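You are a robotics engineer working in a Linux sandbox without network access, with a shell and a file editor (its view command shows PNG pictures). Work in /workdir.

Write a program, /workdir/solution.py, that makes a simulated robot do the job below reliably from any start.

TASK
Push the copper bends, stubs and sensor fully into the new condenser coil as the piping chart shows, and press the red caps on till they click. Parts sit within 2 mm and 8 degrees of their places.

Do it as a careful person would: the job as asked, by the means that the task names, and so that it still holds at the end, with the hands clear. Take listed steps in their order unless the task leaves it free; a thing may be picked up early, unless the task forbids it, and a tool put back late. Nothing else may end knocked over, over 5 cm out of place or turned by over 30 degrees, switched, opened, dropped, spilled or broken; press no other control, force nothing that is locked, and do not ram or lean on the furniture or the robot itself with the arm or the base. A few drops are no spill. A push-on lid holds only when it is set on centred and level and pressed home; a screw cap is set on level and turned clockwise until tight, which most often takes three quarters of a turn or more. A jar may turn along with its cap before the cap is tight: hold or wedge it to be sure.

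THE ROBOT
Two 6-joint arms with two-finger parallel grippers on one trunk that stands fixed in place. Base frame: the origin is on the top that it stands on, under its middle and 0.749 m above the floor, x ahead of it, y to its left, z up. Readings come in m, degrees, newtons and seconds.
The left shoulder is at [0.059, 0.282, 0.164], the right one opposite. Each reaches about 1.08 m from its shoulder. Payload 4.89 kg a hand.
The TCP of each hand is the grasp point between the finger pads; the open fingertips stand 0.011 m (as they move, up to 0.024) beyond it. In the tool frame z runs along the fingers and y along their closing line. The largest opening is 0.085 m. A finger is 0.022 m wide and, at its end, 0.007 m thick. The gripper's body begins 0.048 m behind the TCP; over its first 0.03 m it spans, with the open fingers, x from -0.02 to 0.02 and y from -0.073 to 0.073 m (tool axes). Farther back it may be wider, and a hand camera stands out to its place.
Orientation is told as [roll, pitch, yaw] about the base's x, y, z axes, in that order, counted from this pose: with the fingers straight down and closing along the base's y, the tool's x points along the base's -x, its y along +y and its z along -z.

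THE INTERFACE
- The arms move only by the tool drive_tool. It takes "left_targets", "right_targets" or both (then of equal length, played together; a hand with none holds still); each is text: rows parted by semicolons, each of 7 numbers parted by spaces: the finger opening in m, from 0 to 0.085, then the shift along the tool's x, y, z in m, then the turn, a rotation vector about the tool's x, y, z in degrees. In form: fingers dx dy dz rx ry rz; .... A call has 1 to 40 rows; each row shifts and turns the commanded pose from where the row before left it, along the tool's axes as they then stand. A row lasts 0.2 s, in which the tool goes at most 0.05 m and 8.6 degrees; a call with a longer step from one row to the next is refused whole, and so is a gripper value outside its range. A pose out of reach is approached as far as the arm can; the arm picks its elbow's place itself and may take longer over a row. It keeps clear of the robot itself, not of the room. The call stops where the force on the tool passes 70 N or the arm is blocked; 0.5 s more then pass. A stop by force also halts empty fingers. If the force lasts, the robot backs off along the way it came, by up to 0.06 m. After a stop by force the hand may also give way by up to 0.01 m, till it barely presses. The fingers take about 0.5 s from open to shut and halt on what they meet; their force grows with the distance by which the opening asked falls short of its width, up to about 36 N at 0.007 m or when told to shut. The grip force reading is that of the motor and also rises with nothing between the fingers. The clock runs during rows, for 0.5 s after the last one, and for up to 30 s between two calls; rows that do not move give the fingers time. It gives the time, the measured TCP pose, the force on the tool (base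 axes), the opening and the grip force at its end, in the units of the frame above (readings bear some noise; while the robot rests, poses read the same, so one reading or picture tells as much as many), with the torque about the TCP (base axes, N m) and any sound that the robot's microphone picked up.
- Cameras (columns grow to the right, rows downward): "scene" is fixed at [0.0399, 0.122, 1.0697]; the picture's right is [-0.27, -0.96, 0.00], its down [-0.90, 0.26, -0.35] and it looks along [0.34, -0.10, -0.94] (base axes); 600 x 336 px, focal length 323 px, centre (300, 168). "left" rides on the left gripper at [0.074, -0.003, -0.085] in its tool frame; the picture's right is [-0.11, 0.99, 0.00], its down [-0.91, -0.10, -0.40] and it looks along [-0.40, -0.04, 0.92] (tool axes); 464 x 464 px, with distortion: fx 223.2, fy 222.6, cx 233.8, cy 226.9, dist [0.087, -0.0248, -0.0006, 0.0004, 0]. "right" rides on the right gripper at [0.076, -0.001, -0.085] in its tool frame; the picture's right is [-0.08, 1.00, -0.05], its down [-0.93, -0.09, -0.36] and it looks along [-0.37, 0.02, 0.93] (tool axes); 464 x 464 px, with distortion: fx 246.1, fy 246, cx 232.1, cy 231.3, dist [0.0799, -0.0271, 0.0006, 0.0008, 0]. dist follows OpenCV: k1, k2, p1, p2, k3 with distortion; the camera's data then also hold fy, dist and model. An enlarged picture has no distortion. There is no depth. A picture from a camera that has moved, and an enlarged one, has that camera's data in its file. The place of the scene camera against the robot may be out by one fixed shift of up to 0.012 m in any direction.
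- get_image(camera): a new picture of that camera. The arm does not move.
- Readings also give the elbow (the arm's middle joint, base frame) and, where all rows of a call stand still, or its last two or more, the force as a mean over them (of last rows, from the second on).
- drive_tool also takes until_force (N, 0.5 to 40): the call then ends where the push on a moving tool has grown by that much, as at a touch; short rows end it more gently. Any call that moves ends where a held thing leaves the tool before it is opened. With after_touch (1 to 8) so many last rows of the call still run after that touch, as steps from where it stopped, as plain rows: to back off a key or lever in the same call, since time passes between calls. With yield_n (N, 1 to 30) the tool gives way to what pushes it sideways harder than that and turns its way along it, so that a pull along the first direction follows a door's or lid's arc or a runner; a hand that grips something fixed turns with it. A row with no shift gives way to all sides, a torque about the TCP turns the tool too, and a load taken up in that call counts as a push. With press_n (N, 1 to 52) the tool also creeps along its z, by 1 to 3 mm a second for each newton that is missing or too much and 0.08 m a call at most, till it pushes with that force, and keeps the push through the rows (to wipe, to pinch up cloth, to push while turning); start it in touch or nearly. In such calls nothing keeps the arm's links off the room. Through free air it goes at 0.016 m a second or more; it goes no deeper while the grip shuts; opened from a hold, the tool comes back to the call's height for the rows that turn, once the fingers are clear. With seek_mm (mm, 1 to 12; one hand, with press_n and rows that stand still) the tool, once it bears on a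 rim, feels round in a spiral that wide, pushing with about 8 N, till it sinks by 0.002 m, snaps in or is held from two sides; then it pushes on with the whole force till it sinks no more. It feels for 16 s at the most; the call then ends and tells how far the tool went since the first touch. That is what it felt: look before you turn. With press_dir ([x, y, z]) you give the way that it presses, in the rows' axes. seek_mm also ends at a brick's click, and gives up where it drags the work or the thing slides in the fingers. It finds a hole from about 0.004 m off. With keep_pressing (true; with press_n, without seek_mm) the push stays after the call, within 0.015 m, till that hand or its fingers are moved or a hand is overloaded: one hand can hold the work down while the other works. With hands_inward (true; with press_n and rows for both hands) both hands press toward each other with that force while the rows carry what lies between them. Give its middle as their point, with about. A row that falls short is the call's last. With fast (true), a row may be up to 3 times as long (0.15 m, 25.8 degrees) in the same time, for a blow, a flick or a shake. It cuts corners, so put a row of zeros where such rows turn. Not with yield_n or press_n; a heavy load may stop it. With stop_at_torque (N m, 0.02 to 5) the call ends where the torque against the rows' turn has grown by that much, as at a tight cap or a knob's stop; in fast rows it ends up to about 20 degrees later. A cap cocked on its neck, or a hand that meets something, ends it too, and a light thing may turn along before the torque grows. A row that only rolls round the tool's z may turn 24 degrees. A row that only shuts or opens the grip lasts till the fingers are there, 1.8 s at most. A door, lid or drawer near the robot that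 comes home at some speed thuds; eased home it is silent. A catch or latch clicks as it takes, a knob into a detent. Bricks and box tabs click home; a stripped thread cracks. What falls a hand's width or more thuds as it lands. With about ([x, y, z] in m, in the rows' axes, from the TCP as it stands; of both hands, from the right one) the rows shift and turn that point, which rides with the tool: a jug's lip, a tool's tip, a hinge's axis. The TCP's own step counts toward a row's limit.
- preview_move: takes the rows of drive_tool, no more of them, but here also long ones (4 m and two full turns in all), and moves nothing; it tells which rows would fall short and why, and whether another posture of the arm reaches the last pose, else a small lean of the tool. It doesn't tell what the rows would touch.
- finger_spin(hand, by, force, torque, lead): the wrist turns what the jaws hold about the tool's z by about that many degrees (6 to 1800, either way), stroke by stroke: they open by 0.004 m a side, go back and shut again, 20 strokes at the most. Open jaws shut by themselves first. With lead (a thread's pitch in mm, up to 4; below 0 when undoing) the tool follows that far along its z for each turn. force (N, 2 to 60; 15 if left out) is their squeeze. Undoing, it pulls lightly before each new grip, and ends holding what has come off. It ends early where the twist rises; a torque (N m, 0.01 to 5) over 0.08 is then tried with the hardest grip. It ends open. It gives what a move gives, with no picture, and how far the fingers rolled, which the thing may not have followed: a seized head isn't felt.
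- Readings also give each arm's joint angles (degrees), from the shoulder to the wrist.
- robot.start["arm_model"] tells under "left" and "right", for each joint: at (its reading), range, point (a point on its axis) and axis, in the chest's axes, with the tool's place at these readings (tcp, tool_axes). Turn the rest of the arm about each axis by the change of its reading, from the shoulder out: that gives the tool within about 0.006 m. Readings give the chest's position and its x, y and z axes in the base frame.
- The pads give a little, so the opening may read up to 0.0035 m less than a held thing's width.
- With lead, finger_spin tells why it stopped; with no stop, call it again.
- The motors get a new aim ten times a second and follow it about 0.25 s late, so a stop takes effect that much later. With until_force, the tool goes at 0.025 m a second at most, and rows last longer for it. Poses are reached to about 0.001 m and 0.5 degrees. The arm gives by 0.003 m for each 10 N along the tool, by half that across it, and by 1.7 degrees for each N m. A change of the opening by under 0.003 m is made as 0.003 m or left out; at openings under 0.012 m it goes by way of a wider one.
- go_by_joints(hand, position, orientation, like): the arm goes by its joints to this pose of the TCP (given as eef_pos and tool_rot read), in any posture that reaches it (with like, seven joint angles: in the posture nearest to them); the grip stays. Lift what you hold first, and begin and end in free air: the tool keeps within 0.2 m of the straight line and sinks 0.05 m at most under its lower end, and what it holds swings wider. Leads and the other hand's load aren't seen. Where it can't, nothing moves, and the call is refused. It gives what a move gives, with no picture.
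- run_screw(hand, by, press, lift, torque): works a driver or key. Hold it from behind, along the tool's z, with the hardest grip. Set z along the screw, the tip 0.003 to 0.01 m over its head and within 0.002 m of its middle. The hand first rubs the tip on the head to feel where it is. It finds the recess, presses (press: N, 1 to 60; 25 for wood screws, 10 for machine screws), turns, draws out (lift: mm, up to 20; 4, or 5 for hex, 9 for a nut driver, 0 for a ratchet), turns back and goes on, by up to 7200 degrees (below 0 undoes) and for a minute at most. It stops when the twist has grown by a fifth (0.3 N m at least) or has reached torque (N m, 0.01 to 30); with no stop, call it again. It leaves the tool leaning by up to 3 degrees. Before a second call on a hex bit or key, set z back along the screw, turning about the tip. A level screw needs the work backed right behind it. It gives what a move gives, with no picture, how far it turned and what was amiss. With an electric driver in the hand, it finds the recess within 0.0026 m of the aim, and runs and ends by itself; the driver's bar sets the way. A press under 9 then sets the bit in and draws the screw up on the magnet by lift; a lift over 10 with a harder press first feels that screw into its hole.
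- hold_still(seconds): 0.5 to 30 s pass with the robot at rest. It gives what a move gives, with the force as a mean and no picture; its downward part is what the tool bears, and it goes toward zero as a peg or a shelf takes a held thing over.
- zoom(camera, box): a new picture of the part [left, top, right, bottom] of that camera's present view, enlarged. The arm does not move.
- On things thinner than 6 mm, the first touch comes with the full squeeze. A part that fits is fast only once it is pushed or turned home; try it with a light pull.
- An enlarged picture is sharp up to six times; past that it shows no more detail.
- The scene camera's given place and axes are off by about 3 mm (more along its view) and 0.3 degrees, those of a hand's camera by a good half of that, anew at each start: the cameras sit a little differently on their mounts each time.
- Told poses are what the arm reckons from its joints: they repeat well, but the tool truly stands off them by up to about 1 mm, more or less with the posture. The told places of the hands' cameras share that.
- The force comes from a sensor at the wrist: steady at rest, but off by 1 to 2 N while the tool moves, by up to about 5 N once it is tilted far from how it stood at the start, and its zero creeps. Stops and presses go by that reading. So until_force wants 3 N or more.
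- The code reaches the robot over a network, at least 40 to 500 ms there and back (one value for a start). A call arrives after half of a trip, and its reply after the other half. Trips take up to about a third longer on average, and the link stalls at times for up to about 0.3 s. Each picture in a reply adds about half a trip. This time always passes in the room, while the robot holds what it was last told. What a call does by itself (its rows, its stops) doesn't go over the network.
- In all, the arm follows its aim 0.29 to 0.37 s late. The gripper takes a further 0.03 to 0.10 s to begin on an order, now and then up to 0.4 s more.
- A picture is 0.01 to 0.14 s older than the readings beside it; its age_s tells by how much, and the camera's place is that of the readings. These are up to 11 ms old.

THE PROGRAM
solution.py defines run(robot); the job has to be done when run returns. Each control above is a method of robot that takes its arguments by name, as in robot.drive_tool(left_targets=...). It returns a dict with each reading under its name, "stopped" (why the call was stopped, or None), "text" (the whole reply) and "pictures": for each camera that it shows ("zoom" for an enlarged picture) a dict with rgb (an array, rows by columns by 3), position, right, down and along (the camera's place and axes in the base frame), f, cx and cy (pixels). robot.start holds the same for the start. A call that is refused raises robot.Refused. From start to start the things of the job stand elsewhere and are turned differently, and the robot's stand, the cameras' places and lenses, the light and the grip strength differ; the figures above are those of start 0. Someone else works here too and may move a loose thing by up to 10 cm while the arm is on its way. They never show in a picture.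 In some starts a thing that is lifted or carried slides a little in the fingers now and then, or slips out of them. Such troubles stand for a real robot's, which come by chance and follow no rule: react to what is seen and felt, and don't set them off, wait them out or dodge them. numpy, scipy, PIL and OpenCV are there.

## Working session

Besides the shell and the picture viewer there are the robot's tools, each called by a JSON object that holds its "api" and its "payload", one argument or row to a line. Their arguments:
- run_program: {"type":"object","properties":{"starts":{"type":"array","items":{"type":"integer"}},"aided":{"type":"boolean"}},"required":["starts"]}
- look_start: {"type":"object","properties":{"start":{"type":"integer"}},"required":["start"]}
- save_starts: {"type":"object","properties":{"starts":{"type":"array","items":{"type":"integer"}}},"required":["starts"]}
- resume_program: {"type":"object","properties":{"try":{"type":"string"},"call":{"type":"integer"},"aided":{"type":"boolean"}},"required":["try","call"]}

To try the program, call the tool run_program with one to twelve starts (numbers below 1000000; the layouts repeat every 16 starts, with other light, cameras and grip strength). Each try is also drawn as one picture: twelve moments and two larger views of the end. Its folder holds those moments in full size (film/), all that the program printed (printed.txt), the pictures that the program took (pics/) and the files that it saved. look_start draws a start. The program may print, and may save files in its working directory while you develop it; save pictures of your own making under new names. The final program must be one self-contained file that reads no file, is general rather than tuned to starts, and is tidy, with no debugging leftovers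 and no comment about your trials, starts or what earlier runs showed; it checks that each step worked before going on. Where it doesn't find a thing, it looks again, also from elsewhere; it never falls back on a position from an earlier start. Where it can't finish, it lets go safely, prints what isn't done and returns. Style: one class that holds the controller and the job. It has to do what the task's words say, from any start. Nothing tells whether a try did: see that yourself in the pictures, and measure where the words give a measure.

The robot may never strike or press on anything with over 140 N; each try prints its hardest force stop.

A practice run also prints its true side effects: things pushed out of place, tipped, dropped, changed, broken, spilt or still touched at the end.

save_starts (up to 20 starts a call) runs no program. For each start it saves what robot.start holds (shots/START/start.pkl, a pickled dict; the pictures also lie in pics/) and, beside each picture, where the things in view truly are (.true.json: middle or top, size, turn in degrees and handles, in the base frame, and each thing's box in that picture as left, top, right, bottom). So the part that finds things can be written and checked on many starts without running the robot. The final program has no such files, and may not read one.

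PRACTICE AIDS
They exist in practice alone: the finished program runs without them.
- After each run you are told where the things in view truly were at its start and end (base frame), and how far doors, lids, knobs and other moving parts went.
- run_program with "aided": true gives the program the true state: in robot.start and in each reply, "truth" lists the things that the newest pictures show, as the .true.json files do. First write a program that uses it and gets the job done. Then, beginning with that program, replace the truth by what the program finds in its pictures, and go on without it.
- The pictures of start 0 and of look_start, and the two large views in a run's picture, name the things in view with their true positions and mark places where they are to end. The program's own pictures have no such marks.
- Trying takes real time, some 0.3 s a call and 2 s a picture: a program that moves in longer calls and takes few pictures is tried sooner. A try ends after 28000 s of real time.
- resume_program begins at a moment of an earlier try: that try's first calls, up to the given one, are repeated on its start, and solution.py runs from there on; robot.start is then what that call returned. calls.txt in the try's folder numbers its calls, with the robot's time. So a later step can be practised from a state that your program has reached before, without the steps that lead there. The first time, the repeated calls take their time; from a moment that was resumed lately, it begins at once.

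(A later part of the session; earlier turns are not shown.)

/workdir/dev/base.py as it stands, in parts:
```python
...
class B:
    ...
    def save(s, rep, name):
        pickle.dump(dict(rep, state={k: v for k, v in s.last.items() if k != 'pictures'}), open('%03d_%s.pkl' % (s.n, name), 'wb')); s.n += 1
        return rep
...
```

{"api": "run_program", "payload": {
  "starts": [138,132,133,135,141],
  "aided": true
}}

```text
start 138: the program ran to its end; ended at 1215 s after 637 calls; force stops 0; side effects: none; picture: runs/067_start138/film.png
truly, at the start (base frame, m): short return bend middle [0.451, 0.28, 0.014], turned 93.0 degrees; short return bend middle [0.508, 0.159, 0.014], turned -53.0 degrees; short return bend middle [0.35, 0.272, 0.014], turned -65.0 degrees; short return bend middle [0.422, -0.036, 0.014], turned -13.0 degrees; short return bend middle [0.228, -0.192, 0.014], turned -154.0 degrees; short return bend middle [0.455, -0.209, 0.014], turned -118.0 degrees; short return bend middle [0.385, -0.295, 0.001], turned 84.0 degrees; short return bend middle [0.175, -0.539, 0.014], turned -141.0 degrees; tall crossover bend middle [0.394, 0.162, 0.03], turned -94.0 degrees; necked liquid stub middle [0.414, 0.256, 0.017], turned -122.0 degrees; collared gas stub middle [0.465, 0.03, 0.02], turned -80.0 degrees; tall crossover bend middle [0.348, -0.453, 0.03], turned -94.0 degrees; necked liquid stub middle [0.427, -0.28, 0.017], turned 42.0 degrees; collared gas stub middle [0.319, -0.572, 0.02], turned 23.0 degrees; blue coil sensor middle [0.225, -0.042, 0.016], turned 146.0 degrees; red dust cap middle [0.221, -0.271, 0.004], turned 121.0 degrees
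truly, at the end (base frame, m): short return bend middle [0.332, -0.068, 0.099], turned 146.0 degrees; short return bend middle [0.323, -0.014, 0.099], turned 86.0 degrees; short return bend middle [0.339, 0.024, 0.099], turned -34.0 degrees; short return bend middle [0.314, -0.313, 0.099], turned -34.0 degrees; short return bend middle [0.324, -0.176, 0.099], turned -154.0 degrees; short return bend middle [0.321, -0.222, 0.099], turned 146.0 degrees; short return bend middle [0.329, -0.115, 0.099], turned -154.0 degrees; short return bend middle [0.33, -0.276, 0.099], turned 86.0 degrees; tall crossover bend middle [0.332, -0.068, 0.107], turned -124.0 degrees; necked liquid stub middle [0.34, -0.138, 0.103], turned -97.0 degrees; collared gas stub middle [0.349, -0.016, 0.106], turned -84.0 degrees; tall crossover bend middle [0.321, -0.222, 0.107], turned -124.0 degrees; necked liquid stub middle [0.313, -0.152, 0.103], turned -17.0 degrees; collared gas stub middle [0.304, -0.274, 0.106], turned 23.0 degrees; blue coil sensor middle [0.285, -0.142, 0.088], turned 144.0 degrees; red dust cap middle [0.304, -0.274, 0.127], turned -158.0 degrees
All parts are pressed home.

start 132: the program ran to its end; ended at 1556 s after 738 calls; force stops 1, the hardest at 70 N; side effects: none; picture: runs/067_start132/film.png
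truly, at the start (base frame, m): short return bend middle [0.34, 0.39, 0.012], turned 124.0 degrees; short return bend middle [0.217, 0.176, -0.001], turned 99.0 degrees; short return bend middle [0.221, 0.237, 0.012], turned -62.0 degrees; short return bend middle [0.395, 0.061, 0.012], turned -9.0 degrees; short return bend middle [0.409, -0.035, 0.012], turned 88.0 degrees; short return bend middle [0.399, -0.414, 0.012], turned -131.0 degrees; short return bend middle [0.357, -0.024, 0.012], turned -75.0 degrees; short return bend middle [0.139, -0.291, 0.012], turned -130.0 degrees; tall crossover bend middle [0.355, 0.285, 0.027], turned -95.0 degrees; necked liquid stub middle [0.226, 0.408, 0.015], turned 118.0 degrees; collared gas stub middle [0.445, 0.127, 0.018], turned -36.0 degrees; tall crossover bend middle [0.304, -0.323, 0.027], turned -95.0 degrees; necked liquid stub middle [0.238, -0.443, 0.015], turned -111.0 degrees; collared gas stub middle [0.187, -0.049, 0.018], turned -29.0 degrees; red dust cap middle [0.359, -0.172, 0.002], turned -64.0 degrees; red dust cap middle [0.45, -0.245, 0.002], turned -27.0 degrees
truly, at the end (base frame, m): short return bend middle [0.281, -0.09, 0.095], turned 145.0 degrees; short return bend middle [0.293, 0.06, 0.095], turned -35.0 degrees; short return bend middle [0.284, 0.113, 0.095], turned 85.0 degrees; short return bend middle [0.284, -0.045, 0.095], turned 25.0 degrees; short return bend middle [0.289, -0.143, 0.095], turned -95.0 degrees; short return bend middle [0.289, 0.015, 0.095], turned -155.0 degrees; short return bend middle [0.273, -0.179, 0.095], turned 145.0 degrees; tall crossover bend middle [0.293, 0.06, 0.103], turned -125.0 degrees; necked liquid stub middle [0.3, -0.009, 0.098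], turned 142.0 degrees; collared gas stub middle [0.31, 0.111, 0.101], turned 47.0 degrees; tall crossover bend middle [0.281, -0.09, 0.103], turned -125.0 degrees; necked liquid stub middle [0.273, -0.022, 0.098], turned -156.0 degrees; collared gas stub middle [0.263, -0.141, 0.101], turned -35.0 degrees; blue coil sensor middle [0.246, -0.012, 0.084], turned -127.0 degrees; red dust cap middle [0.263, -0.141, 0.122], turned 154.0 degrees; piping chart middle [0.564, 0.0, 0.124], turned -99.0 degrees
All parts are pressed home.

start 133: the program ran to its end; ended at 2066 s after 869 calls; force stops 1, the hardest at 70 N; side effects: none; picture: runs/067_start133/film.png
truly, at the start (base frame, m): short return bend middle [0.461, 0.008, 0.019], turned -64.0 degrees; short return bend middle [0.358, 0.323, 0.019], turned -152.0 degrees; short return bend middle [0.188, -0.043, 0.019], turned 149.0 degrees; short return bend middle [0.45, -0.103, 0.019], turned 99.0 degrees; short return bend middle [0.406, -0.178, 0.019], turned -131.0 degrees; short return bend middle [0.46, -0.357, 0.019], turned -128.0 degrees; short return bend middle [0.222, -0.145, 0.006], turned -69.0 degrees; short return bend middle [0.178, -0.323, 0.019], turned 78.0 degrees; tall crossover bend middle [0.37, 0.217, 0.035], turned -92.0 degrees; necked liquid stub middle [0.239, 0.282, 0.022], turned 9.0 degrees; collared gas stub middle [0.276, 0.072, 0.033], turned 10.0 degrees; tall crossover bend middle [0.341, -0.387, 0.035], turned -94.0 degrees; collared gas stub middle [0.289, -0.527, 0.025], turned 110.0 degrees; red dust cap middle [0.252, -0.033, 0.009], turned 0.0 degrees; red dust cap middle [0.259, -0.314, 0.009], turned 152.0 degrees; piping chart middle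 [0.585, -0.189, 0.123], turned -92.0 degrees
truly, at the end (base frame, m): short return bend middle [0.319, 0.073, 0.105], turned -33.0 degrees; short return bend middle [0.304, 0.035, 0.105], turned -93.0 degrees; short return bend middle [0.302, -0.269, 0.105], turned 147.0 degrees; short return bend middle [0.307, -0.176, 0.105], turned 147.0 degrees; short return bend middle [0.314, -0.02, 0.105], turned -33.0 degrees; short return bend middle [0.318, -0.231, 0.105], turned -93.0 degrees; short return bend middle [0.312, -0.067, 0.105], turned 27.0 degrees; short return bend middle [0.309, -0.129, 0.105], turned 27.0 degrees; tall crossover bend middle [0.315, -0.02, 0.114], turned -123.0 degrees; necked liquid stub middle [0.239, 0.282, 0.022], turned 9.0 degrees; collared gas stub middle [0.276, 0.072, 0.033], turned 10.0 degrees; tall crossover bend middle [0.532, -0.469, 0.006], turned 135.0 degrees; red dust cap middle [0.252, -0.033, 0.009], turned 0.0 degrees; piping chart middle [0.586, -0.188, 0.123], turned -92.0 degrees; black test plug middle [0.414, 0.4, 0.007], turned 65.0 degrees; red test plug middle [0.284, 0.366, 0.007], turned 101.0 degrees
CRASH

start 135: the program ran to its end; ended at 1210 s after 627 calls; force stops 1, the hardest at 70 N; side effects: none; picture: runs/067_start135/film.png
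truly, at the start (base frame, m): short return bend middle [0.554, 0.252, 0.016], turned -22.0 degrees; short return bend middle [0.246, 0.168, 0.016], turned 103.0 degrees; short return bend middle [0.25, -0.021, 0.016], turned 36.0 degrees; short return bend middle [0.272, -0.513, 0.016], turned -47.0 degrees; short return bend middle [0.409, -0.196, 0.004], turned -47.0 degrees; short return bend middle [0.419, -0.298, 0.016], turned -13.0 degrees; short return bend middle [0.499, -0.454, 0.016], turned 145.0 degrees; tall crossover bend middle [0.403, 0.209, 0.031], turned -94.0 degrees; necked liquid stub middle [0.454, 0.071, 0.019], turned -156.0 degrees; collared gas stub middle [0.248, 0.041, 0.022], turned -107.0 degrees; tall crossover bend middle [0.364, -0.4, 0.031], turned -94.0 degrees; necked liquid stub middle [0.422, -0.129, 0.019], turned 55.0 degrees; collared gas stub middle [0.254, -0.207, 0.022], turned 167.0 degrees; blue coil sensor middle [0.43, -0.013, 0.018], turned 110.0 degrees; red dust cap middle [0.484, 0.116, 0.006], turned -25.0 degrees; red dust cap middle [0.208, -0.158, 0.006], turned 126.0 degrees
truly, at the end (base frame, m): short return bend middle [0.351, 0.071, 0.099], turned 146.0 degrees; short return bend middle [0.336, 0.035, 0.099], turned 86.0 degrees; short return bend middle [0.345, -0.018, 0.099], turned 146.0 degrees; short return bend middle [0.33, -0.256, 0.099], turned -34.0 degrees; short return bend middle [0.345, -0.22, 0.099], turned 86.0 degrees; short return bend middle [0.343, -0.063, 0.099], turned -154.0 degrees; short return bend middle [0.339, -0.123, 0.099], turned 27.0 degrees; short return bend middle [0.336, -0.167, 0.099], turned 146.0 degrees; tall crossover bend middle [0.346, -0.018, 0.107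], turned -124.0 degrees; necked liquid stub middle [0.354, -0.086, 0.102], turned 143.0 degrees; collared gas stub middle [0.362, 0.033, 0.105], turned -106.0 degrees; tall crossover bend middle [0.336, -0.167, 0.107], turned -124.0 degrees; necked liquid stub middle [0.327, -0.099, 0.102], turned 92.0 degrees; collared gas stub middle [0.32, -0.219, 0.105], turned -109.0 degrees; blue coil sensor middle [0.3, -0.091, 0.088], turned 73.0 degrees; red dust cap middle [0.362, 0.033, 0.126], turned -17.0 degrees
All parts are pressed home.

start 141: the program ran to its end; ended at 1135 s after 608 calls; force stops 0; side effects: none; picture: runs/067_start141/film.png
truly, at the start (base frame, m): short return bend middle [0.391, 0.364, 0.011], turned 37.0 degrees; short return bend middle [0.555, 0.224, 0.011], turned 68.0 degrees; short return bend middle [0.247, 0.111, -0.002], turned 92.0 degrees; short return bend middle [0.418, -0.03, 0.011], turned -42.0 degrees; short return bend middle [0.429, -0.099, 0.011], turned -66.0 degrees; short return bend middle [0.354, -0.474, 0.011], turned -9.0 degrees; short return bend middle [0.206, -0.314, 0.011], turned 21.0 degrees; short return bend middle [0.226, -0.136, 0.011], turned -30.0 degrees; tall crossover bend middle [0.355, 0.246, 0.027], turned -88.0 degrees; collared gas stub middle [0.522, 0.335, 0.017], turned 112.0 degrees; tall crossover bend middle [0.375, -0.364, 0.027], turned -88.0 degrees; necked liquid stub middle [0.419, -0.186, 0.014], turned -90.0 degrees; collared gas stub middle [0.54, -0.457, 0.017], turned -67.0 degrees; blue coil sensor middle [0.406, -0.157, 0.013], turned 74.0 degrees; red dust cap middle [0.43, 0.105, 0.001], turned -154.0 degrees; red dust cap middle [0.435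, -0.242, 0.001], turned -168.0 degrees
truly, at the end (base frame, m): short return bend middle [0.319, 0.017, 0.097], turned -28.0 degrees; short return bend middle [0.316, 0.109, 0.097], turned -28.0 degrees; short return bend middle [0.303, 0.07, 0.097], turned -88.0 degrees; short return bend middle [0.326, -0.23, 0.097], turned -28.0 degrees; short return bend middle [0.32, -0.03, 0.097], turned 32.0 degrees; short return bend middle [0.338, -0.191, 0.097], turned -88.0 degrees; short return bend middle [0.323, -0.138, 0.097], turned 152.0 degrees; short return bend middle [0.322, -0.092, 0.097], turned 32.0 degrees; tall crossover bend middle [0.319, 0.017, 0.105], turned 62.0 degrees; necked liquid stub middle [0.334, -0.052, 0.1], turned -33.0 degrees; collared gas stub middle [0.33, 0.071, 0.103], turned 69.0 degrees; tall crossover bend middle [0.323, -0.138, 0.105], turned 62.0 degrees; necked liquid stub middle [0.308, -0.069, 0.1], turned -77.0 degrees; collared gas stub middle [0.312, -0.192, 0.103], turned -67.0 degrees; blue coil sensor middle [0.279, -0.063, 0.085], turned 31.0 degrees; red dust cap middle [0.33, 0.071, 0.124], turned -122.0 degrees
All parts are pressed home.
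```

```bash
cd /workdir && cp dev/main_v17.py solution.py; n=$(ls runs | tail -1 | cut -d_ -f1); for d in runs/${n}_*; do echo "== $d"; cat $d/printed.txt; grep -E "SETBACK|SETDOWN|STOP|INSERT FAILED|^END|MISSING|pick \w+ w (4|6)[0-9]\." $d/log.txt | cut -c1-150; done
```

```text
== runs/067_start132
All parts are pressed home.
   STOP call 104 stopped in row 8 (left hand): the force on the tool passed its limit at 70 N (the readings are from after the stop); the commanded po
  pick left w 41.6 cost 3.4 tooltilt 1 room 8.7 q [ 41.  22. 115. 136.  90.  57.] call 166
  pick left w 41.6 cost 6.9 tooltilt 0 room 6.6 q [ 29.  -8. 154. 146.  90.  37.] call 289
  SETDOWN [175.1 115.6  -0.6] lying call 301
  pick left w 41.6 cost 6.6 tooltilt 60 room 12.0 q [ 87.  34. 152. 191. 150. -96.] call 312
  SETDOWN [ 475.6 -393.2   -6.4] upright call 322
SETBACK the collared stub is gone on a closer look call 515 t 1071.2 ['handle', 'handle', 'examine']
SETBACK what looked like a necked stub is none on a closer look call 547 t 1145.8 ['handle', 'handle', 'examine']
SETBACK what looked like a sensor is none on a closer look call 584 t 1244.0 ['handle', 'handle', 'examine']
SETBACK the sensor is gone on a closer look call 616 t 1312.1 ['handle', 'handle', 'examine']
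END 17 calls 731 pics 178 t 1545.3 real 1434 cpu 205
== runs/067_start133
CRASH
   STOP call 194 stopped in row 8 (right hand): the force on the tool passed its limit at 70 N (the readings are from after the stop); the commanded p
   STOP call 210 stopped in row 4 (right hand): the held thing left the tool; the commanded pose is now the measured one
SETBACK the short bend has slipped call 210 t 409.2 ['handle', 'handle', 'insert', 'insert', 'travel', 'go', 'follow', '<genexpr>', 'drive', 'check_gr
SETBACK no short bend is felt at front 9-back 9 call 240 t 469.8 ['press_home', 'press_home']
  pick right w 43.2 cost 6.4 tooltilt 15 room 8.1 q [ -7.  11. 129. 130.  79.  44.] call 301
  SETDOWN [421.4 -36.6   5.9] lying call 311
   STOP call 313 stopped in row 1 (right hand): the held thing left the tool; the commanded pose is now the measured one
SETBACK the short bend has slipped call 313 t 653.6 ['handle', 'handle', 'put_aside', 'set_down', 'set_down', 'go', 'follow', '<genexpr>', 'drive', 'c
  pick right w 43.2 cost 6.2 tooltilt 1 room 3.1 q [ 35.  -5. 150. 144.  89.  14.] call 345
  SETDOWN [ 416.4 -136.5    5.9] lying call 356
  pick right w 43.2 cost 6.0 tooltilt 44 room 15.4 q [ 29.  36.  92.  85. 102. -12.] call 367
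  SETDOWN [ 532.5 -469.    -0.1] upright call 377
  pick right w 43.2 cost 7.7 tooltilt 50 room 1.9 q [29. 39. 88. 78. 80. -7.] call 416
  SETDOWN [421.4 -36.6   5.9] lying call 426
  pick right w 43.2 cost 6.4 tooltilt 46 room 12.9 q [35. 45. 76. 75. 96. -7.] call 437
  SETDOWN [ 532.5 -469.    -0.1] upright call 447
   STOP call 448 stopped in row 18 (right hand): the held thing left the tool; the commanded pose is now the measured one
SETBACK the short bend has slipped call 448 t 1033.5 ['handle', 'handle', 'put_aside', 'set_down', 'set_down', 'travel', 'go', 'follow', '<genexpr>', 
  SETDOWN [ 422.5 -281.7    5.9] lying call 491
  pick right w 43.2 cost 5.9 tooltilt 46 room 10.0 q [ 27.  22. 124. 121. 130. 125.] call 502
  SETDOWN [434.3 -23.6  -0.1] upright call 512
   STOP call 624 stopped in row 5 (right hand): the held thing left the tool; the commanded pose is now the measured one
SETBACK the tall bend has slipped call 624 t 1470.9 ['handle', 'handle', 'measure_held', 'measure_held', 'travel', 'go', 'follow', '<genexpr>', 'drive
  pick right w 66.1 cost 6.6 tooltilt 0 room 9.6 q [ 19.  13. 132. 145.  90. 164.] call 655
  SETDOWN [ 428.4 -117.1    5.9] lying call 666
  pick right w 66.1 cost 5.9 tooltilt 60 room 11.6 q [-12.  23. 144. 145.  32.  65.] call 677
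   STOP call 686 stopped in row 8 (right hand): the held thing left the tool; the commanded pose is now the measured one
SETBACK the tall bend has slipped call 686 t 1630.1 ['handle', 'handle', 'measure_held', 'measure_held', 'travel', 'go', 'follow', '<genexpr>', 'drive
  pick right w 66.1 cost 8.6 tooltilt 18 room 3.2 q [-10.   9. 144. 171.  87. -11.] call 783
  SETDOWN [434.3   2.8   5.9] lying call 794
SETBACK the tall bend has slipped call 797 t 1891.1 ['handle', 'handle', 'put_aside', 'set_down', 'set_down', 'go', 'follow', '<genexpr>', 'drive', 'c
   STOP call 798 stopped in row 2 (right hand): the held thing left the tool; the commanded pose is now the measured one
SETBACK the tall bend has slipped call 798 t 1892.6 ['recover', 'follow', '<genexpr>', 'drive', 'check_grip']
  pick right w 66.1 cost 6.5 tooltilt 15 room 7.5 q [ 25.  23. 120. 149.  77. -63.] call 853
  SETDOWN [ 551.1 -450.3    5.9] lying call 864
== runs/067_start135
All parts are pressed home.
  SETDOWN [ 535.9 -448.8    2.9] lying call 300
  pick right w 41.4 cost 5.0 tooltilt 60 room 13.7 q [-43.  32. 110.  92.  51.  28.] call 311
  SETDOWN [ 535.9 -466.4   -2.9] upright call 321
   STOP call 350 stopped in row 7 (right hand): the force on the tool passed its limit at 70 N (the readings are from after the stop); the commanded p
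END 17 calls 620 pics 128 t 1199.2 real 1119 cpu 108
== runs/067_start138
All parts are pressed home.
  pick right w 42.6 cost 5.7 tooltilt 37 room 4.5 q [ -2.  17. 122. 102.  89.   3.] call 263
  SETDOWN [187.8  31.9   1.7] lying call 273
  pick right w 42.6 cost 6.5 tooltilt 45 room 8.6 q [54. 36. 92. 84. 84.  6.] call 285
  SETDOWN [200.6  44.6  -4.2] upright call 296
END 17 calls 630 pics 128 t 1204.8 real 1135 cpu 106
FINAL cap back 2 MISSING
== runs/067_start141
All parts are pressed home.
  pick left w 42.9 cost 6.5 tooltilt 49 room 7.1 q [ 65.  31. 152. 207. 134.  57.] call 260
  SETDOWN [175.5 114.9  -7.9] upright call 272
END 17 calls 601 pics 122 t 1124.6 real 1005 cpu 79
```

```bash
cd /workdir && for s in 131 132 133 134 135 136 137 139 140 141 142; do echo "$s: $(cat runs/062_start$s/printed.txt | tr '\n' '|')"; done; L=runs/067_start133/log.txt; grep -n "call 210 t\|call 313 t\|call 448 t\|call 624 t\|call 686 t\|call 797 t" $L | cut -d: -f1 | tr '\n' ' '; echo; awk '/call 19[5-9] t|call 20[0-9] t/{f=1} f' $L | grep -vE "^    S |feel|press |NOTE" | cut -c1-190 | sed -n 1,125p; tail -3 $L
```

```text
131: All parts are pressed home.|
132: All parts are pressed home.|
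133: All parts are pressed home.|
134: All parts are pressed home.|
135: All parts are pressed home.|
136: All parts are pressed home.|
137: All parts are pressed home.|
139: All parts are pressed home.|
140: All parts are pressed home.|
141: All parts are pressed home.|
142: All parts are pressed home.|
71 127 185 249 250 279 280 342 
HANDLE short [ 405.2 -178.5   18.2] call 195 t 381.0 cpu 31
  fit 16 2 q 0.93 short at [ 405.5 -178.3   17.8] tilt 0.6 ERR [-0.5 -0.3 -1.2] truetilt 0 dyaw -0.1
  pick right w 12.1 cost -0.5 tooltilt 1 room 14.2 q [ 16.   6. 133. 138.  90. -32.] call 199
  picked 12.5 t 401.7
  held 17 q 0.94 foot moved [ 0.  -0.1 -0.3] [ 0.5 -0.6 -0.1] short at [ 429.  -143.4  210.5] tilt 0.5 ERR [ 0.  -0.4 -0.5] truetilt 1 dyaw 0.4
  insert front 9-back 9 tooltilt 1 room 14.2 call 209
   STOP call 210 stopped in row 4 (right hand): the held thing left the tool; the commanded pose is now the measured one
SETBACK the short bend has slipped call 210 t 409.2 ['handle', 'handle', 'insert', 'insert', 'travel', 'go', 'follow', '<genexpr>', 'drive', 'check_grip']
survey 19 call 236 cpu 12.4
SETBACK no short bend is felt at front 9-back 9 call 240 t 469.8 ['press_home', 'press_home']
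survey 21 call 266 cpu 11.5
HANDLE short [ 449.3 -102.1   18.2] call 266 t 505.5 cpu 59
  fit 22 2 q 0.94 short at [ 450.1 -102.5   17.8] tilt 0.5 ERR [ 0.1  0.5 -1.2] truetilt 0 dyaw 0.1
  pick right w 12.1 cost -0.2 tooltilt 0 room 45.9 q [ 24.  15. 121. 137.  90. 104.] call 270
  picked 12.5 t 543.4
  held 23 q 0.94 foot moved [-0.7 -0.2 -0.3] [ 0.3 -0.3 -0.2] short at [ 428.6 -143.5  211. ] tilt 0.5 ERR [ 0.6 -0.5 -0. ] truetilt 1 dyaw 0.2
  insert front 9-back 9 tooltilt 0 room 13.7 call 281
HANDLE short [ 468.9 -295.2    5.9] call 295 t 583.4 cpu 61
  fit 24 2 q 0.94 short at [ 469.2 -295.5    6. ] tilt 90.1 ERR [-0.8  0.5  0. ] truetilt 90 dyaw -0.5
  fit 25 3 q 0.94 short at [ 469.4 -295.6    6.2] tilt 90.2 ERR [-0.6  0.4  0.2] truetilt 90 dyaw -0.1
  pick right w 43.2 cost 6.4 tooltilt 15 room 8.1 q [ -7.  11. 129. 130.  79.  44.] call 301
  picked 43.7 t 630.2
  held 26 q 0.88 foot moved [-0.5 -0.  -0.2] [-0.1  0.3 -0. ] short at [ 439.4 -136.8  222. ] tilt 75.4 ERR [-0.6 -0.8 -0. ] truetilt 75 dyaw 0.0
  SETDOWN [421.4 -36.6   5.9] lying call 311
   STOP call 313 stopped in row 1 (right hand): the held thing left the tool; the commanded pose is now the measured one
SETBACK the short bend has slipped call 313 t 653.6 ['handle', 'handle', 'put_aside', 'set_down', 'set_down', 'go', 'follow', '<genexpr>', 'drive', 'check_grip']
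survey 28 call 339 cpu 11.3
HANDLE short [ 220.  -144.9    5.9] call 339 t 691.7 cpu 111
  fit 29 2 q 0.96 short at [ 220.8 -144.9    6. ] tilt 91.3 ERR [-1.2  0.1  0. ] truetilt 90 dyaw -0.1
  fit 30 3 q 0.94 short at [ 220.9 -144.8    6. ] tilt 91.3 ERR [-1.1  0.2  0. ] truetilt 90 dyaw -0.2
  pick right w 43.2 cost 6.2 tooltilt 1 room 3.1 q [ 35.  -5. 150. 144.  89.  14.] call 345
  picked 43.7 t 749.4
  held 31 q 0.80 foot moved [ 0.2 -0.   0.7] [ 0.8 -1.1 -0.1] short at [ 431.7 -145.7  223. ] tilt 88.9 ERR [-0.3  1.3 -0. ] truetilt 89 dyaw -0.7
  SETDOWN [ 416.4 -136.5    5.9] lying call 356
HANDLE short [ 429.4 -123.5    5.9] call 361 t 786.7 cpu 150
  fit 32 2 q 0.95 short at [ 430.1 -122.8    6.5] tilt 89.6 ERR [-0.9 -0.8  0.5] truetilt 90 dyaw -0.6
  fit 33 3 q 0.92 short at [ 430.  -122.7    6.2] tilt 89.1 ERR [-1.  -0.7  0.2] truetilt 90 dyaw -0.3
  pick right w 43.2 cost 6.0 tooltilt 44 room 15.4 q [ 29.  36.  92.  85. 102. -12.] call 367
  picked 43.7 t 821.9
  held 34 q 0.86 foot moved [ 0.   0.3 -0.2] [-0.2  0.3  0.3] short at [ 437.  -149.6  224. ] tilt 45.2 ERR [0.  0.4 0. ] truetilt 46 dyaw 0.1
  SETDOWN [ 532.5 -469.    -0.1] upright call 377
HANDLE short [ 532.5 -469.    18.2] call 382 t 841.1 cpu 162
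  fit 35 2 q 0.94 short at [ 531.7 -468.5   17.4] tilt 0.2 ERR [-0.3 -0.5 -1.6] truetilt 0 dyaw -0.1
  pick right w 12.1 cost -1.3 tooltilt 0 room 34.8 q [-22.  12. 125. 138.  90.  38.] call 386
  picked 12.5 t 861.9
  held 36 q 0.94 foot moved [-0.5  0.1 -0.8] [-0.  -0.2 -0. ] short at [ 429.5 -142.5  211.5] tilt 0.3 ERR [ 0.5  0.5 -0.5] truetilt 0 dyaw 0.1
  insert front 6-back 5 tooltilt 0 room 13.9 call 396
HANDLE short [374.4 -37.4   5.9] call 410 t 896.4 cpu 164
  fit 37 2 q 0.89 short at [375.  -38.7  10.1] tilt 102.8 ERR [-1.   0.3  0.1] truetilt 104 dyaw 1.0
  fit 38 3 q 0.89 short at [374.9 -38.9   9.9] tilt 103.0 ERR [-1.1  0.1 -0.1] truetilt 104 dyaw 0.2
  pick right w 43.2 cost 7.7 tooltilt 50 room 1.9 q [29. 39. 88. 78. 80. -7.] call 416
  picked 43.7 t 947.5
  held 39 q 0.89 foot moved [-0.3 -0.1 -0.2] [ 0.2  0.5 -0. ] short at [ 436.8 -149.5  223.4] tilt 55.3 ERR [ 0.8  0.5 -0.6] truetilt 55 dyaw -0.2
  SETDOWN [421.4 -36.6   5.9] lying call 426
HANDLE short [434.3 -23.6   5.9] call 431 t 978.1 cpu 201
  fit 40 2 q 0.94 short at [434.6 -24.1   6.4] tilt 90.5 ERR [-0.4 -0.1  0.4] truetilt 90 dyaw -0.5
  fit 41 3 q 0.94 short at [434.4 -24.    6.1] tilt 90.5 ERR [-0.6  0.   0.1] truetilt 90 dyaw -0.4
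  pick right w 43.2 cost 6.4 tooltilt 46 room 12.9 q [35. 45. 76. 75. 96. -7.] call 437
  picked 43.7 t 1022.2
  held 42 q 0.85 foot moved [-0.6  0.   0.5] [ 0.1 -1.   0. ] short at [ 437.5 -149.8  224.2] tilt 44.0 ERR [0.5 0.2 0.2] truetilt 44 dyaw -0.1
  SETDOWN [ 532.5 -469.    -0.1] upright call 447
   STOP call 448 stopped in row 18 (right hand): the held thing left the tool; the commanded pose is now the measured one
SETBACK the short bend has slipped call 448 t 1033.5 ['handle', 'handle', 'put_aside', 'set_down', 'set_down', 'travel', 'go', 'follow', '<genexpr>', 'drive', 'check_grip']
survey 44 call 474 cpu 12.9
HANDLE short [ 565.2 -401.     5.9] call 474 t 1073.7 cpu 234
  fit 45 2 q 0.92 short at [ 567.4 -399.2    6.6] tilt 93.7 ERR [-0.6 -0.2 -0.4] truetilt 91 dyaw -0.2
  fit 46 3 q 0.93 short at [ 566.8 -399.3    7.1] tilt 93.0 ERR [-1.2 -0.3  0.1] truetilt 91 dyaw -0.1
  pick right w 12.1 cost 11.9 tooltilt 46 room 6.9 q [-38.  25. 146. 192.  47. -47.] call 480
  picked 12.5 t 1134.0
  held 47 q 0.93 foot moved [-0.   0.7  0.4] [ 0.8 -1.5  1.1] short at [ 436.5 -130.4  207.3] tilt 136.8 ERR [-0.5 -0.4  0.3] truetilt 137 dyaw -0.4
  SETDOWN [ 422.5 -281.7    5.9] lying call 491
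HANDLE short [ 422.5 -263.3    5.9] call 496 t 1171.8 cpu 269
  fit 48 2 q 0.95 short at [ 421.9 -262.5    6.1] tilt 92.0 ERR [-0.1 -0.5  0.1] truetilt 90 dyaw -0.2
  fit 49 3 q 0.95 short at [ 422.  -262.6    6.1] tilt 90.6 ERR [-0.  -0.6  0.1] truetilt 90 dyaw -0.2
  pick right w 43.2 cost 5.9 tooltilt 46 room 10.0 q [ 27.  22. 124. 121. 130. 125.] call 502
  picked 43.3 t 1213.7
  held 50 q 0.77 foot moved [ 0.3 -0.1 -1.5] [ 3.2  2.  -2.3] short at [ 420.1 -136.3  225.6] tilt 43.1 ERR [ 1.1 -0.3 -0.4] truetilt 48 dyaw -3.3
  SETDOWN [434.3 -23.6  -0.1] upright call 512
HANDLE short [434.3 -23.6  18.2] call 518 t 1238.6 cpu 288
  fit 51 2 q 0.93 short at [433.8 -20.2  17.8] tilt 1.8 ERR [-0.2  0.8 -1.2] truetilt 0 dyaw -0.4
  pick right w 12.1 cost -0.1 tooltilt 2 room 32.9 q [ 32.  21. 113. 132.  89.  61.] call 523
  picked 12.5 t 1274.5
  held 52 q 0.94 foot moved [-0.7  0.1 -0.3] [-0.1 -1.7  0. ] short at [ 429.2 -143.   210.9] tilt 1.5 ERR [ 0.2 -0.  -0.1] truetilt 1 dyaw 0.2
  insert front 4-back 4 tooltilt 2 room 14.0 call 535
HANDLE short [357.5 323.7  18.2] call 550 t 1315.0 cpu 291
  fit 53 2 q 0.95 short at [357.7 323.4  17.7] tilt 0.5 ERR [-0.3  0.4 -1.3] truetilt 0 dyaw 0.1
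  pick left w 12.1 cost -0.4 tooltilt 0 room 21.9 q [ -8. -11. 149. 138.  90.  20.] call 554
  picked 12.5 t 1336.2
  held 54 q 0.89 foot moved [-0.8 -0.4 -1.4] [ 1.3 -0.7  0.4] short at [433.4 -63.7 210.7] tilt 1.3 ERR [ 0.4 -0.7 -0.3] truetilt 3 dyaw -0.1
  insert front 2-front 3 tooltilt 2 room 13.8 call 566
HANDLE tall [369.4 217.9  34.3] call 581 t 1380.8 cpu 293
  fit 55 2 q 0.72 tall at [369.2 217.3  34.7] tilt 0.9 ERR [-0.8  0.3 -0.3] truetilt 0 dyaw -0.2
  pick left w 12.1 cost -0.2 tooltilt 1 room 32.9 q [ 12.  -5. 138. 133.  90. 100.] call 585
  picked 12.5 t 1400.7
  held 56 q 0.95 foot moved [ 0.  -1.  -0.2] [1.3 0.4 0.1] tall at [431.7 -64.3 201.4] tilt 1.5 ERR [-0.3  0.7  0.4] truetilt 2 dyaw 0.2
  insert front 5-back 3 tooltilt 1 room 6.2 call 595
HANDLE tall [ 340.1 -386.3   34.3] call 609 t 1437.5 cpu 297
  fit 57 2 q 0.78 tall at [ 340.7 -386.4   34.7] tilt 0.2 ERR [-0.3  0.6 -0.3] truetilt 0 dyaw 0.2
  pick right w 12.1 cost -0.7 tooltilt 0 room 19.8 q [ -22.  -22.  150.  128.   90. -108.] call 613
  picked 12.5 t 1457.8
   STOP call 624 stopped in row 5 (right hand): the held thing left the tool; the commanded pose is now the measured one
SETBACK the tall bend has slipped call 624 t 1470.9 ['handle', 'handle', 'measure_held', 'measure_held', 'travel', 'go', 'follow', '<genexpr>', 'drive', 'check_grip']
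survey 59 call 649 cpu 9.3
HANDLE tall [ 411.3 -152.6    5.9] call 649 t 1507.2 cpu 309
  fit 60 2 q 0.97 tall at [ 411.9 -153.2    6. ] tilt 90.3 ERR [-0.1  0.8 -0. ] truetilt 90 dyaw -0.4
  fit 61 3 q 0.96 tall at [ 411.9 -153.2    5.9] tilt 90.1 ERR [-0.1  0.8 -0.1] truetilt 90 dyaw -0.4
  pick right w 66.1 cost 6.6 tooltilt 0 room 9.6 q [ 19.  13. 132. 145.  90. 164.] call 655
  picked 66.1 t 1562.2
  held 62 q 0.91 foot moved [ 0.4 -0.1 -0.6] [-0.1  1.9  0.3] tall at [ 427.3 -141.7  228.5] tilt 92.1 ERR [ 0.3  0.3 -0.5] truetilt 92 dyaw -0.0
  SETDOWN [ 428.4 -117.1    5.9] lying call 666
HANDLE tall [ 428.4 -143.5    5.9] call 671 t 1590.9 cpu 332
  fit 63 2 q 0.96 tall at [ 428.6 -142.7    5.7] tilt 90.2 ERR [-0.4  1.3 -0.3] truetilt 90 dyaw 0.3
  fit 64 3 q 0.96 tall at [ 428.5 -142.8    6. ] tilt 90.4 ERR [-0.5  1.2 -0. ] truetilt 90 dyaw 0.3
  pick right w 66.1 cost 5.9 tooltilt 60 room 11.6 q [-12.  23. 144. 145.  32.  65.] call 677
  picked 66.5 t 1623.8
   STOP call 686 stopped in row 8 (right hand): the held thing left the tool; the commanded pose is now the measured one
SETBACK the tall bend has slipped call 686 t 1630.1 ['handle', 'handle', 'measure_held', 'measure_held', 'travel', 'go', 'follow', '<genexpr>', 'drive', 'check_grip']
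survey 66 call 711 cpu 10.7
survey 67 call 735 cpu 9.1
survey 68 call 759 cpu 8.7
HANDLE necked [ 287.8 -526.4   30. ] call 759 t 1756.8 cpu 369
  fit 69 2 q 0.70 collared at [ 289.3 -527.4   24.9] tilt 1.2 ERR [ 0.3 -0.4 -0.1] truetilt 0
  fit 70 3 q 0.73 collared at [ 289.1 -527.2   25.5] tilt 0.3 ERR [ 0.1 -0.2  0.5] truetilt 0
HANDLE necked [ 214.9 -219.4   22. ] call 765 t 1783.2 cpu 377
  fit 71 2 q 0.78 necked at [ 216.  -219.1   21.1] tilt 0.9 ERR [ 0.  -0.1 -0.9] truetilt 0
                                               ^^^^^^^^^^^^^^^^^^^^^^^
KeyError: 'abort'
```

View /workdir/runs/067_start138/film.png

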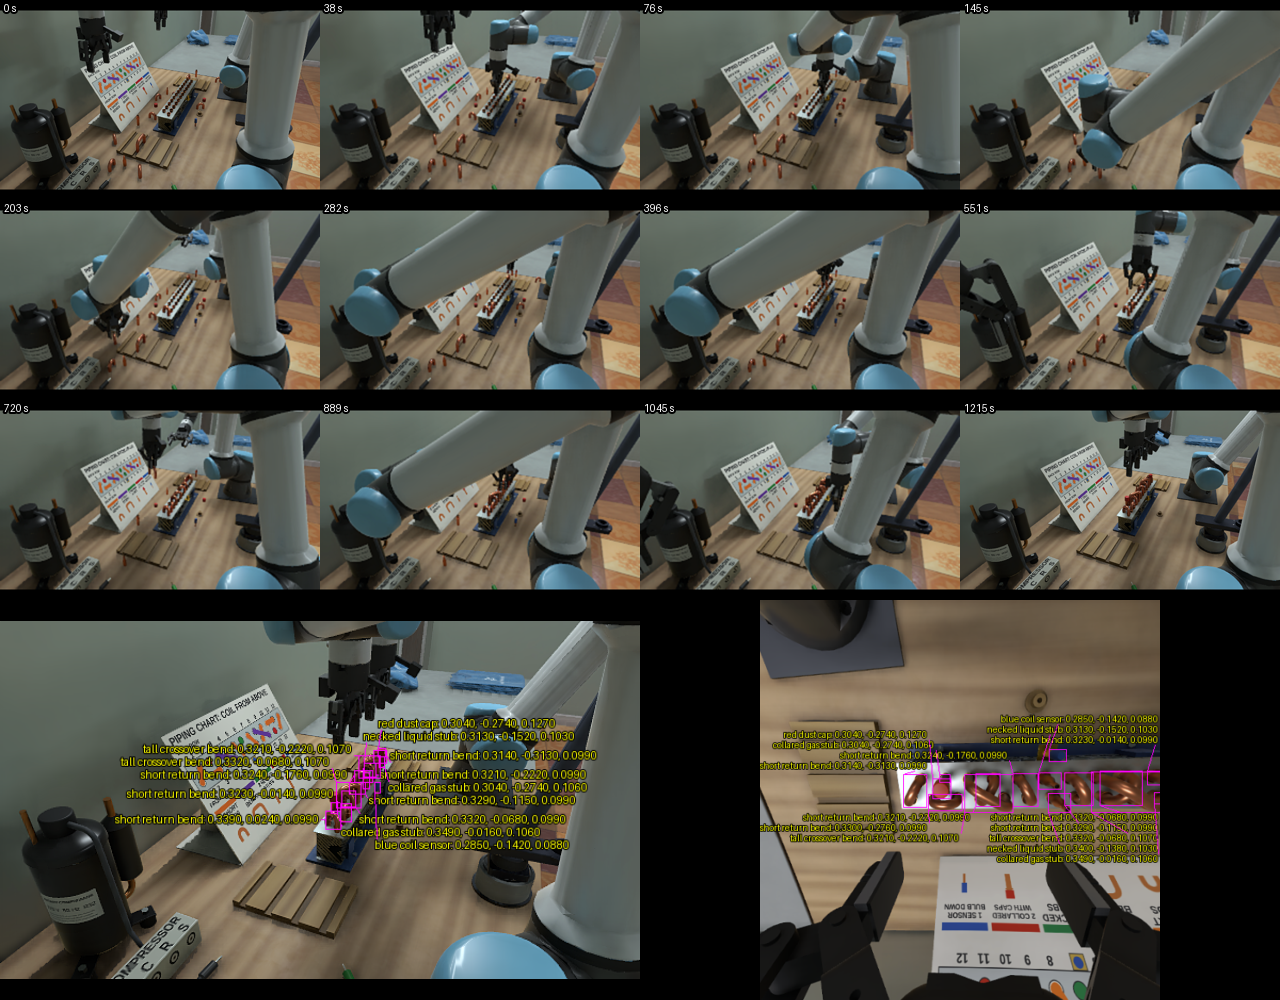

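```bash
cd /workdir && L=runs/067_start132/log.txt; grep -B5 "SETBACK" $L | grep -vE "feel|press |NOTE" | cut -c1-170; echo; awk '/^survey/{n++} n==1' $L | grep -E "^    S " | cut -c1-140; grep FINAL $L | cut -c1-100; python3 - <<'EOF'
import glob
from PIL import Image
f = sorted(glob.glob('/workdir/runs/067_start138/pics/*_zoom.png'), key=lambda p: int(p.split('/')[-1].split('_')[0]))[-4:]
f += sorted(glob.glob('/workdir/runs/067_start132/pics/*_zoom.png'), key=lambda p: int(p.split('/')[-1].split('_')[0]))[-4:]
W = Image.new('RGB', (4 * 320, 640))
for i, p in enumerate(f): W.paste(Image.open(p).resize((320, 320)), (i % 4 * 320, i // 4 * 320))
W.save('/tmp/end138_132.png'); print(f)
EOF
```

```text
HANDLE collared [ 304.  -292.    33.8] call 509 t 1055.0 cpu 107
  fit 41 2 q 0.18 necked at [ 307.9 -286.1   15.7] tilt 87.4
  fit 42 3 q 0.18 necked at [ 307.9 -293.6   12.9] tilt 72.5
SETBACK the collared stub is gone on a closer look call 515 t 1071.2 ['handle', 'handle', 'examine']
--
    S 0.31 necked at [280.  508.1  14.9] tilt 0.0
    S 0.53 necked at [286.8 594.6  -0.6] tilt 90.0
HANDLE necked [ 233.6 -253.9    3.4] call 541 t 1116.5 cpu 133
  fit 45 2 q 0.18 necked at [ 203.8 -273.1    7.2] tilt 91.1
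  fit 46 3 q 0.15 necked at [ 242.6 -253.5   14.6] tilt 121.8
SETBACK what looked like a necked stub is none on a closer look call 547 t 1145.8 ['handle', 'handle', 'examine']
--
HANDLE sensor [ 232.1 -193.5   13.7] call 577 t 1219.1 cpu 149
  fit 50 2 q 0.08 sensor at [ 221.9 -195.2   14.3] tilt 5.3
  fit 51 3 q 0.06 sensor at [ 239.7 -201.8   28.8] tilt 0.5
SETBACK what looked like a sensor is none on a closer look call 584 t 1244.0 ['handle', 'handle', 'examine']
--
    S 0.50 necked at [285.7 573.7  15.4] tilt 90.0
    S 0.52 sensor at [ 359.2 -135.6   17.7] tilt 0.0
HANDLE sensor [ 305.3 -206.2   17.7] call 610 t 1287.7 cpu 175
  fit 54 2 q 0.09 sensor at [ 307.9 -204.2    7.1] tilt 89.3
  fit 55 3 q 0.10 sensor at [ 312.9 -208.7    6.8] tilt 89.8
SETBACK the sensor is gone on a closer look call 616 t 1312.1 ['handle', 'handle', 'examine']

    S 0.82 short at [ 140.7 -288.9   15.2] tilt 0.0 ERR [1.7 2.1 3.2] truetilt 0 dyaw -5.0
    S 0.78 collared at [187.  -49.3  17.8] tilt 0.0 ERR [-0.  -0.3 -0.2] truetilt 0
    S 0.79 necked at [226.3 408.5  14.9] tilt 0.0 ERR [ 0.3  0.5 -0.1] truetilt 0
    S 0.77 short at [217.5 174.5  -0.6] tilt 90.0 ERR [ 0.5 -1.5  0.4] truetilt 90 dyaw 6.0
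    S 0.49 cap at [273.7 448.5   2.3] tilt 90.0
    S 0.61 necked at [281.4 528.6  -0.6] tilt 90.0
    S 0.29 sensor at [ 231.7 -193.5   13.7] tilt 180.0
    S 0.29 necked at [ 232.5 -254.1    3.4] tilt 90.0
    S 0.68 necked at [ 238.  -442.7   14.9] tilt 0.0 ERR [-0.   0.3 -0.1] truetilt 0
    S 0.84 short at [339.8 390.1  11.2] tilt 0.0 ERR [-0.2  0.1 -0.8] truetilt 0 dyaw -4.0
    S 0.49 collared at [ 304.  -292.    33.8] tilt 0.0
    S 0.56 short at [ 306.1 -337.1   27.2] tilt 0.0
    S 0.73 tall at [355.8 285.3  27. ] tilt 0.0 ERR [ 0.8  0.3 -0. ] truetilt 0 dyaw 5.0
    S 0.84 short at [357.5 -24.4  11.2] tilt 0.0 ERR [ 0.5 -0.4 -0.8] truetilt 0 dyaw 0.0
    S 0.79 cap at [ 359.5 -171.3    5.8] tilt 0.0 ERR [0.5 0.7 3.8] truetilt 0
    S 0.58 sensor at [ 359.4 -136.9   17.7] tilt 0.0 ERR [ 0.4 -1.9  3.7] truetilt 0
    S 0.80 short at [394.7  60.6  11.2] tilt 0.0 ERR [-0.3 -0.4 -0.8] truetilt 0 dyaw -6.0
    S 0.83 short at [409.9 -36.   11.2] tilt 0.0 ERR [ 0.9 -1.  -0.8] truetilt 0 dyaw 2.0
    S 0.82 short at [ 399.7 -414.3   11.2] tilt 0.0 ERR [ 0.7 -0.3 -0.8] truetilt 0 dyaw -4.0
    S 0.68 collared at [445.  125.1  17.8] tilt 0.0 ERR [-0.  -1.9 -0.2] truetilt 0
    S 0.81 cap at [ 451.  -245.6    1.8] tilt 180.0
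    S 0.83 short at [220.3 237.3  11.2] tilt 0.0 ERR [-0.7  0.3 -0.8] truetilt 0 dyaw 2.0
    S 0.45 cap at [261.3 463.    1.8] tilt 0.0
    S 0.51 necked at [282.3 574.   15.4] tilt 90.0
FINAL necked front 7 [-0.2  0.2 -0.1] 0 [0.077, 0.12]
FINAL collared front 11 [-0.1  0.8  0. ] 0 [0.077, 0.126]
FINAL cap front 11 [-0.1  0.8  0.2] 0 [0.114, 0.131]
FINAL collared back 2 [-0.5  1.   0. ] 0 [0.077, 0.126]
FINAL cap back 2 [-0.5  1.   0.2] 0 [0.114, 0.131]
FINAL necked back 6 [-0.4  0.5 -0.1] 0 [0.077, 0.12]
FINAL short front 1-back 1 [0.2 0.5 0.6] 0 [0.077, 0.113]
FINAL short front 2-front 3 [-0.7  0.8  0.6] 0 [0.077, 0.113]
FINAL short front 4-back 4 [-0.2  1.2  0.6] 0 [0.077, 0.113]
FINAL tall front 5-back 3 [-0.2  1.2  0.8] 0 [0.077, 0.129]
FINAL short front 6-back 5 [-0.4  1.   0.6] 0 [0.077, 0.113]
FINAL short front 8-back 7 [-0.3  0.7  0.6] 0 [0.077, 0.113]
FINAL short front 9-back 9 [0.5 0.6 0.6] 0 [0.077, 0.113]
FINAL tall front 10-back 8 [0.5 0.6 0.8] 0 [0.077, 0.129]
FINAL short front 12-back 12 [0.1 1.2 0.6] 0 [0.077, 0.113]
FINAL short back 10-back 11 [0.  0.9 0.6] 0 [0.077, 0.113]
FINAL sensor the well [-0.3  0.4  0.7] 2 [0.064, 0.104]
['/workdir/runs/067_start138/pics/690_zoom.png', '/workdir/runs/067_start138/pics/691_zoom.png', '/workdir/runs/067_start138/pics/694_zoom.png', '/workdir/runs/067_start138/pics/695_zoom.png', '/workdir/runs/067_start132/pics/794_zoom.png', '/workdir/runs/067_start132/pics/795_zoom.png', '/workdir/runs/067_start132/pics/798_zoom.png', '/workdir/runs/067_start132/pics/799_zoom.png']
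```

View /tmp/end138_132.png

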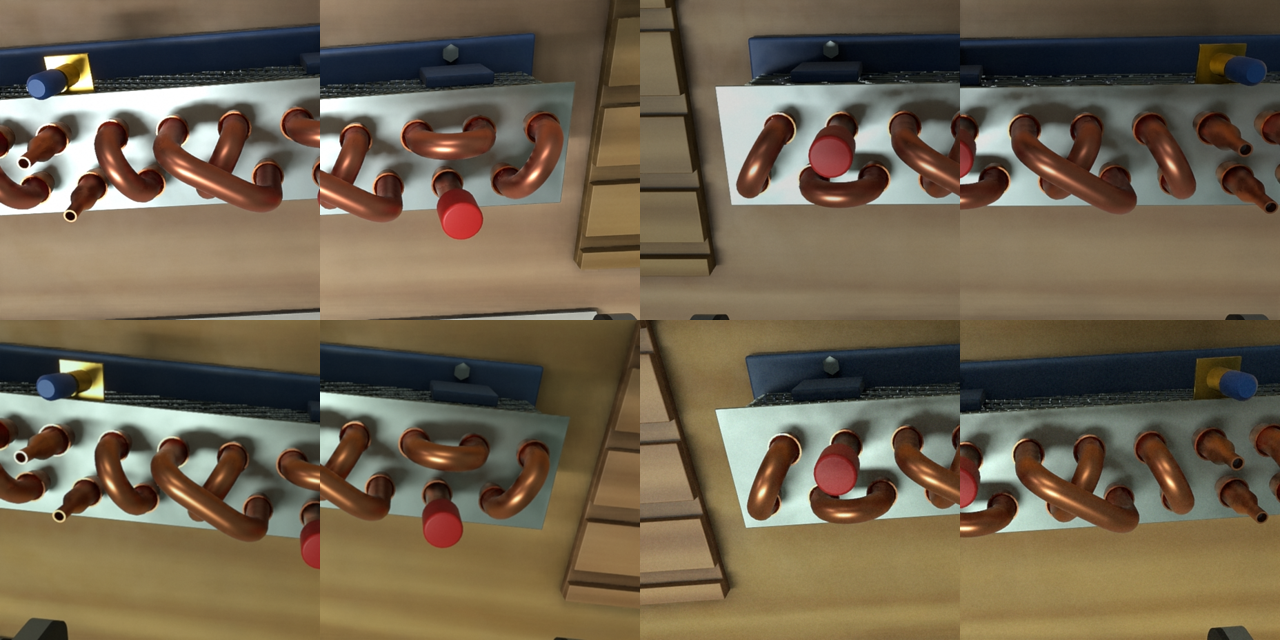

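```bash
cd /workdir && cmp solution.py dev/main_v17.py && python3 -m py_compile solution.py && grep -cE "open\(|pickle|truth" solution.py; awk 'length > 110' solution.py | wc -l
```

```text
0
0
```

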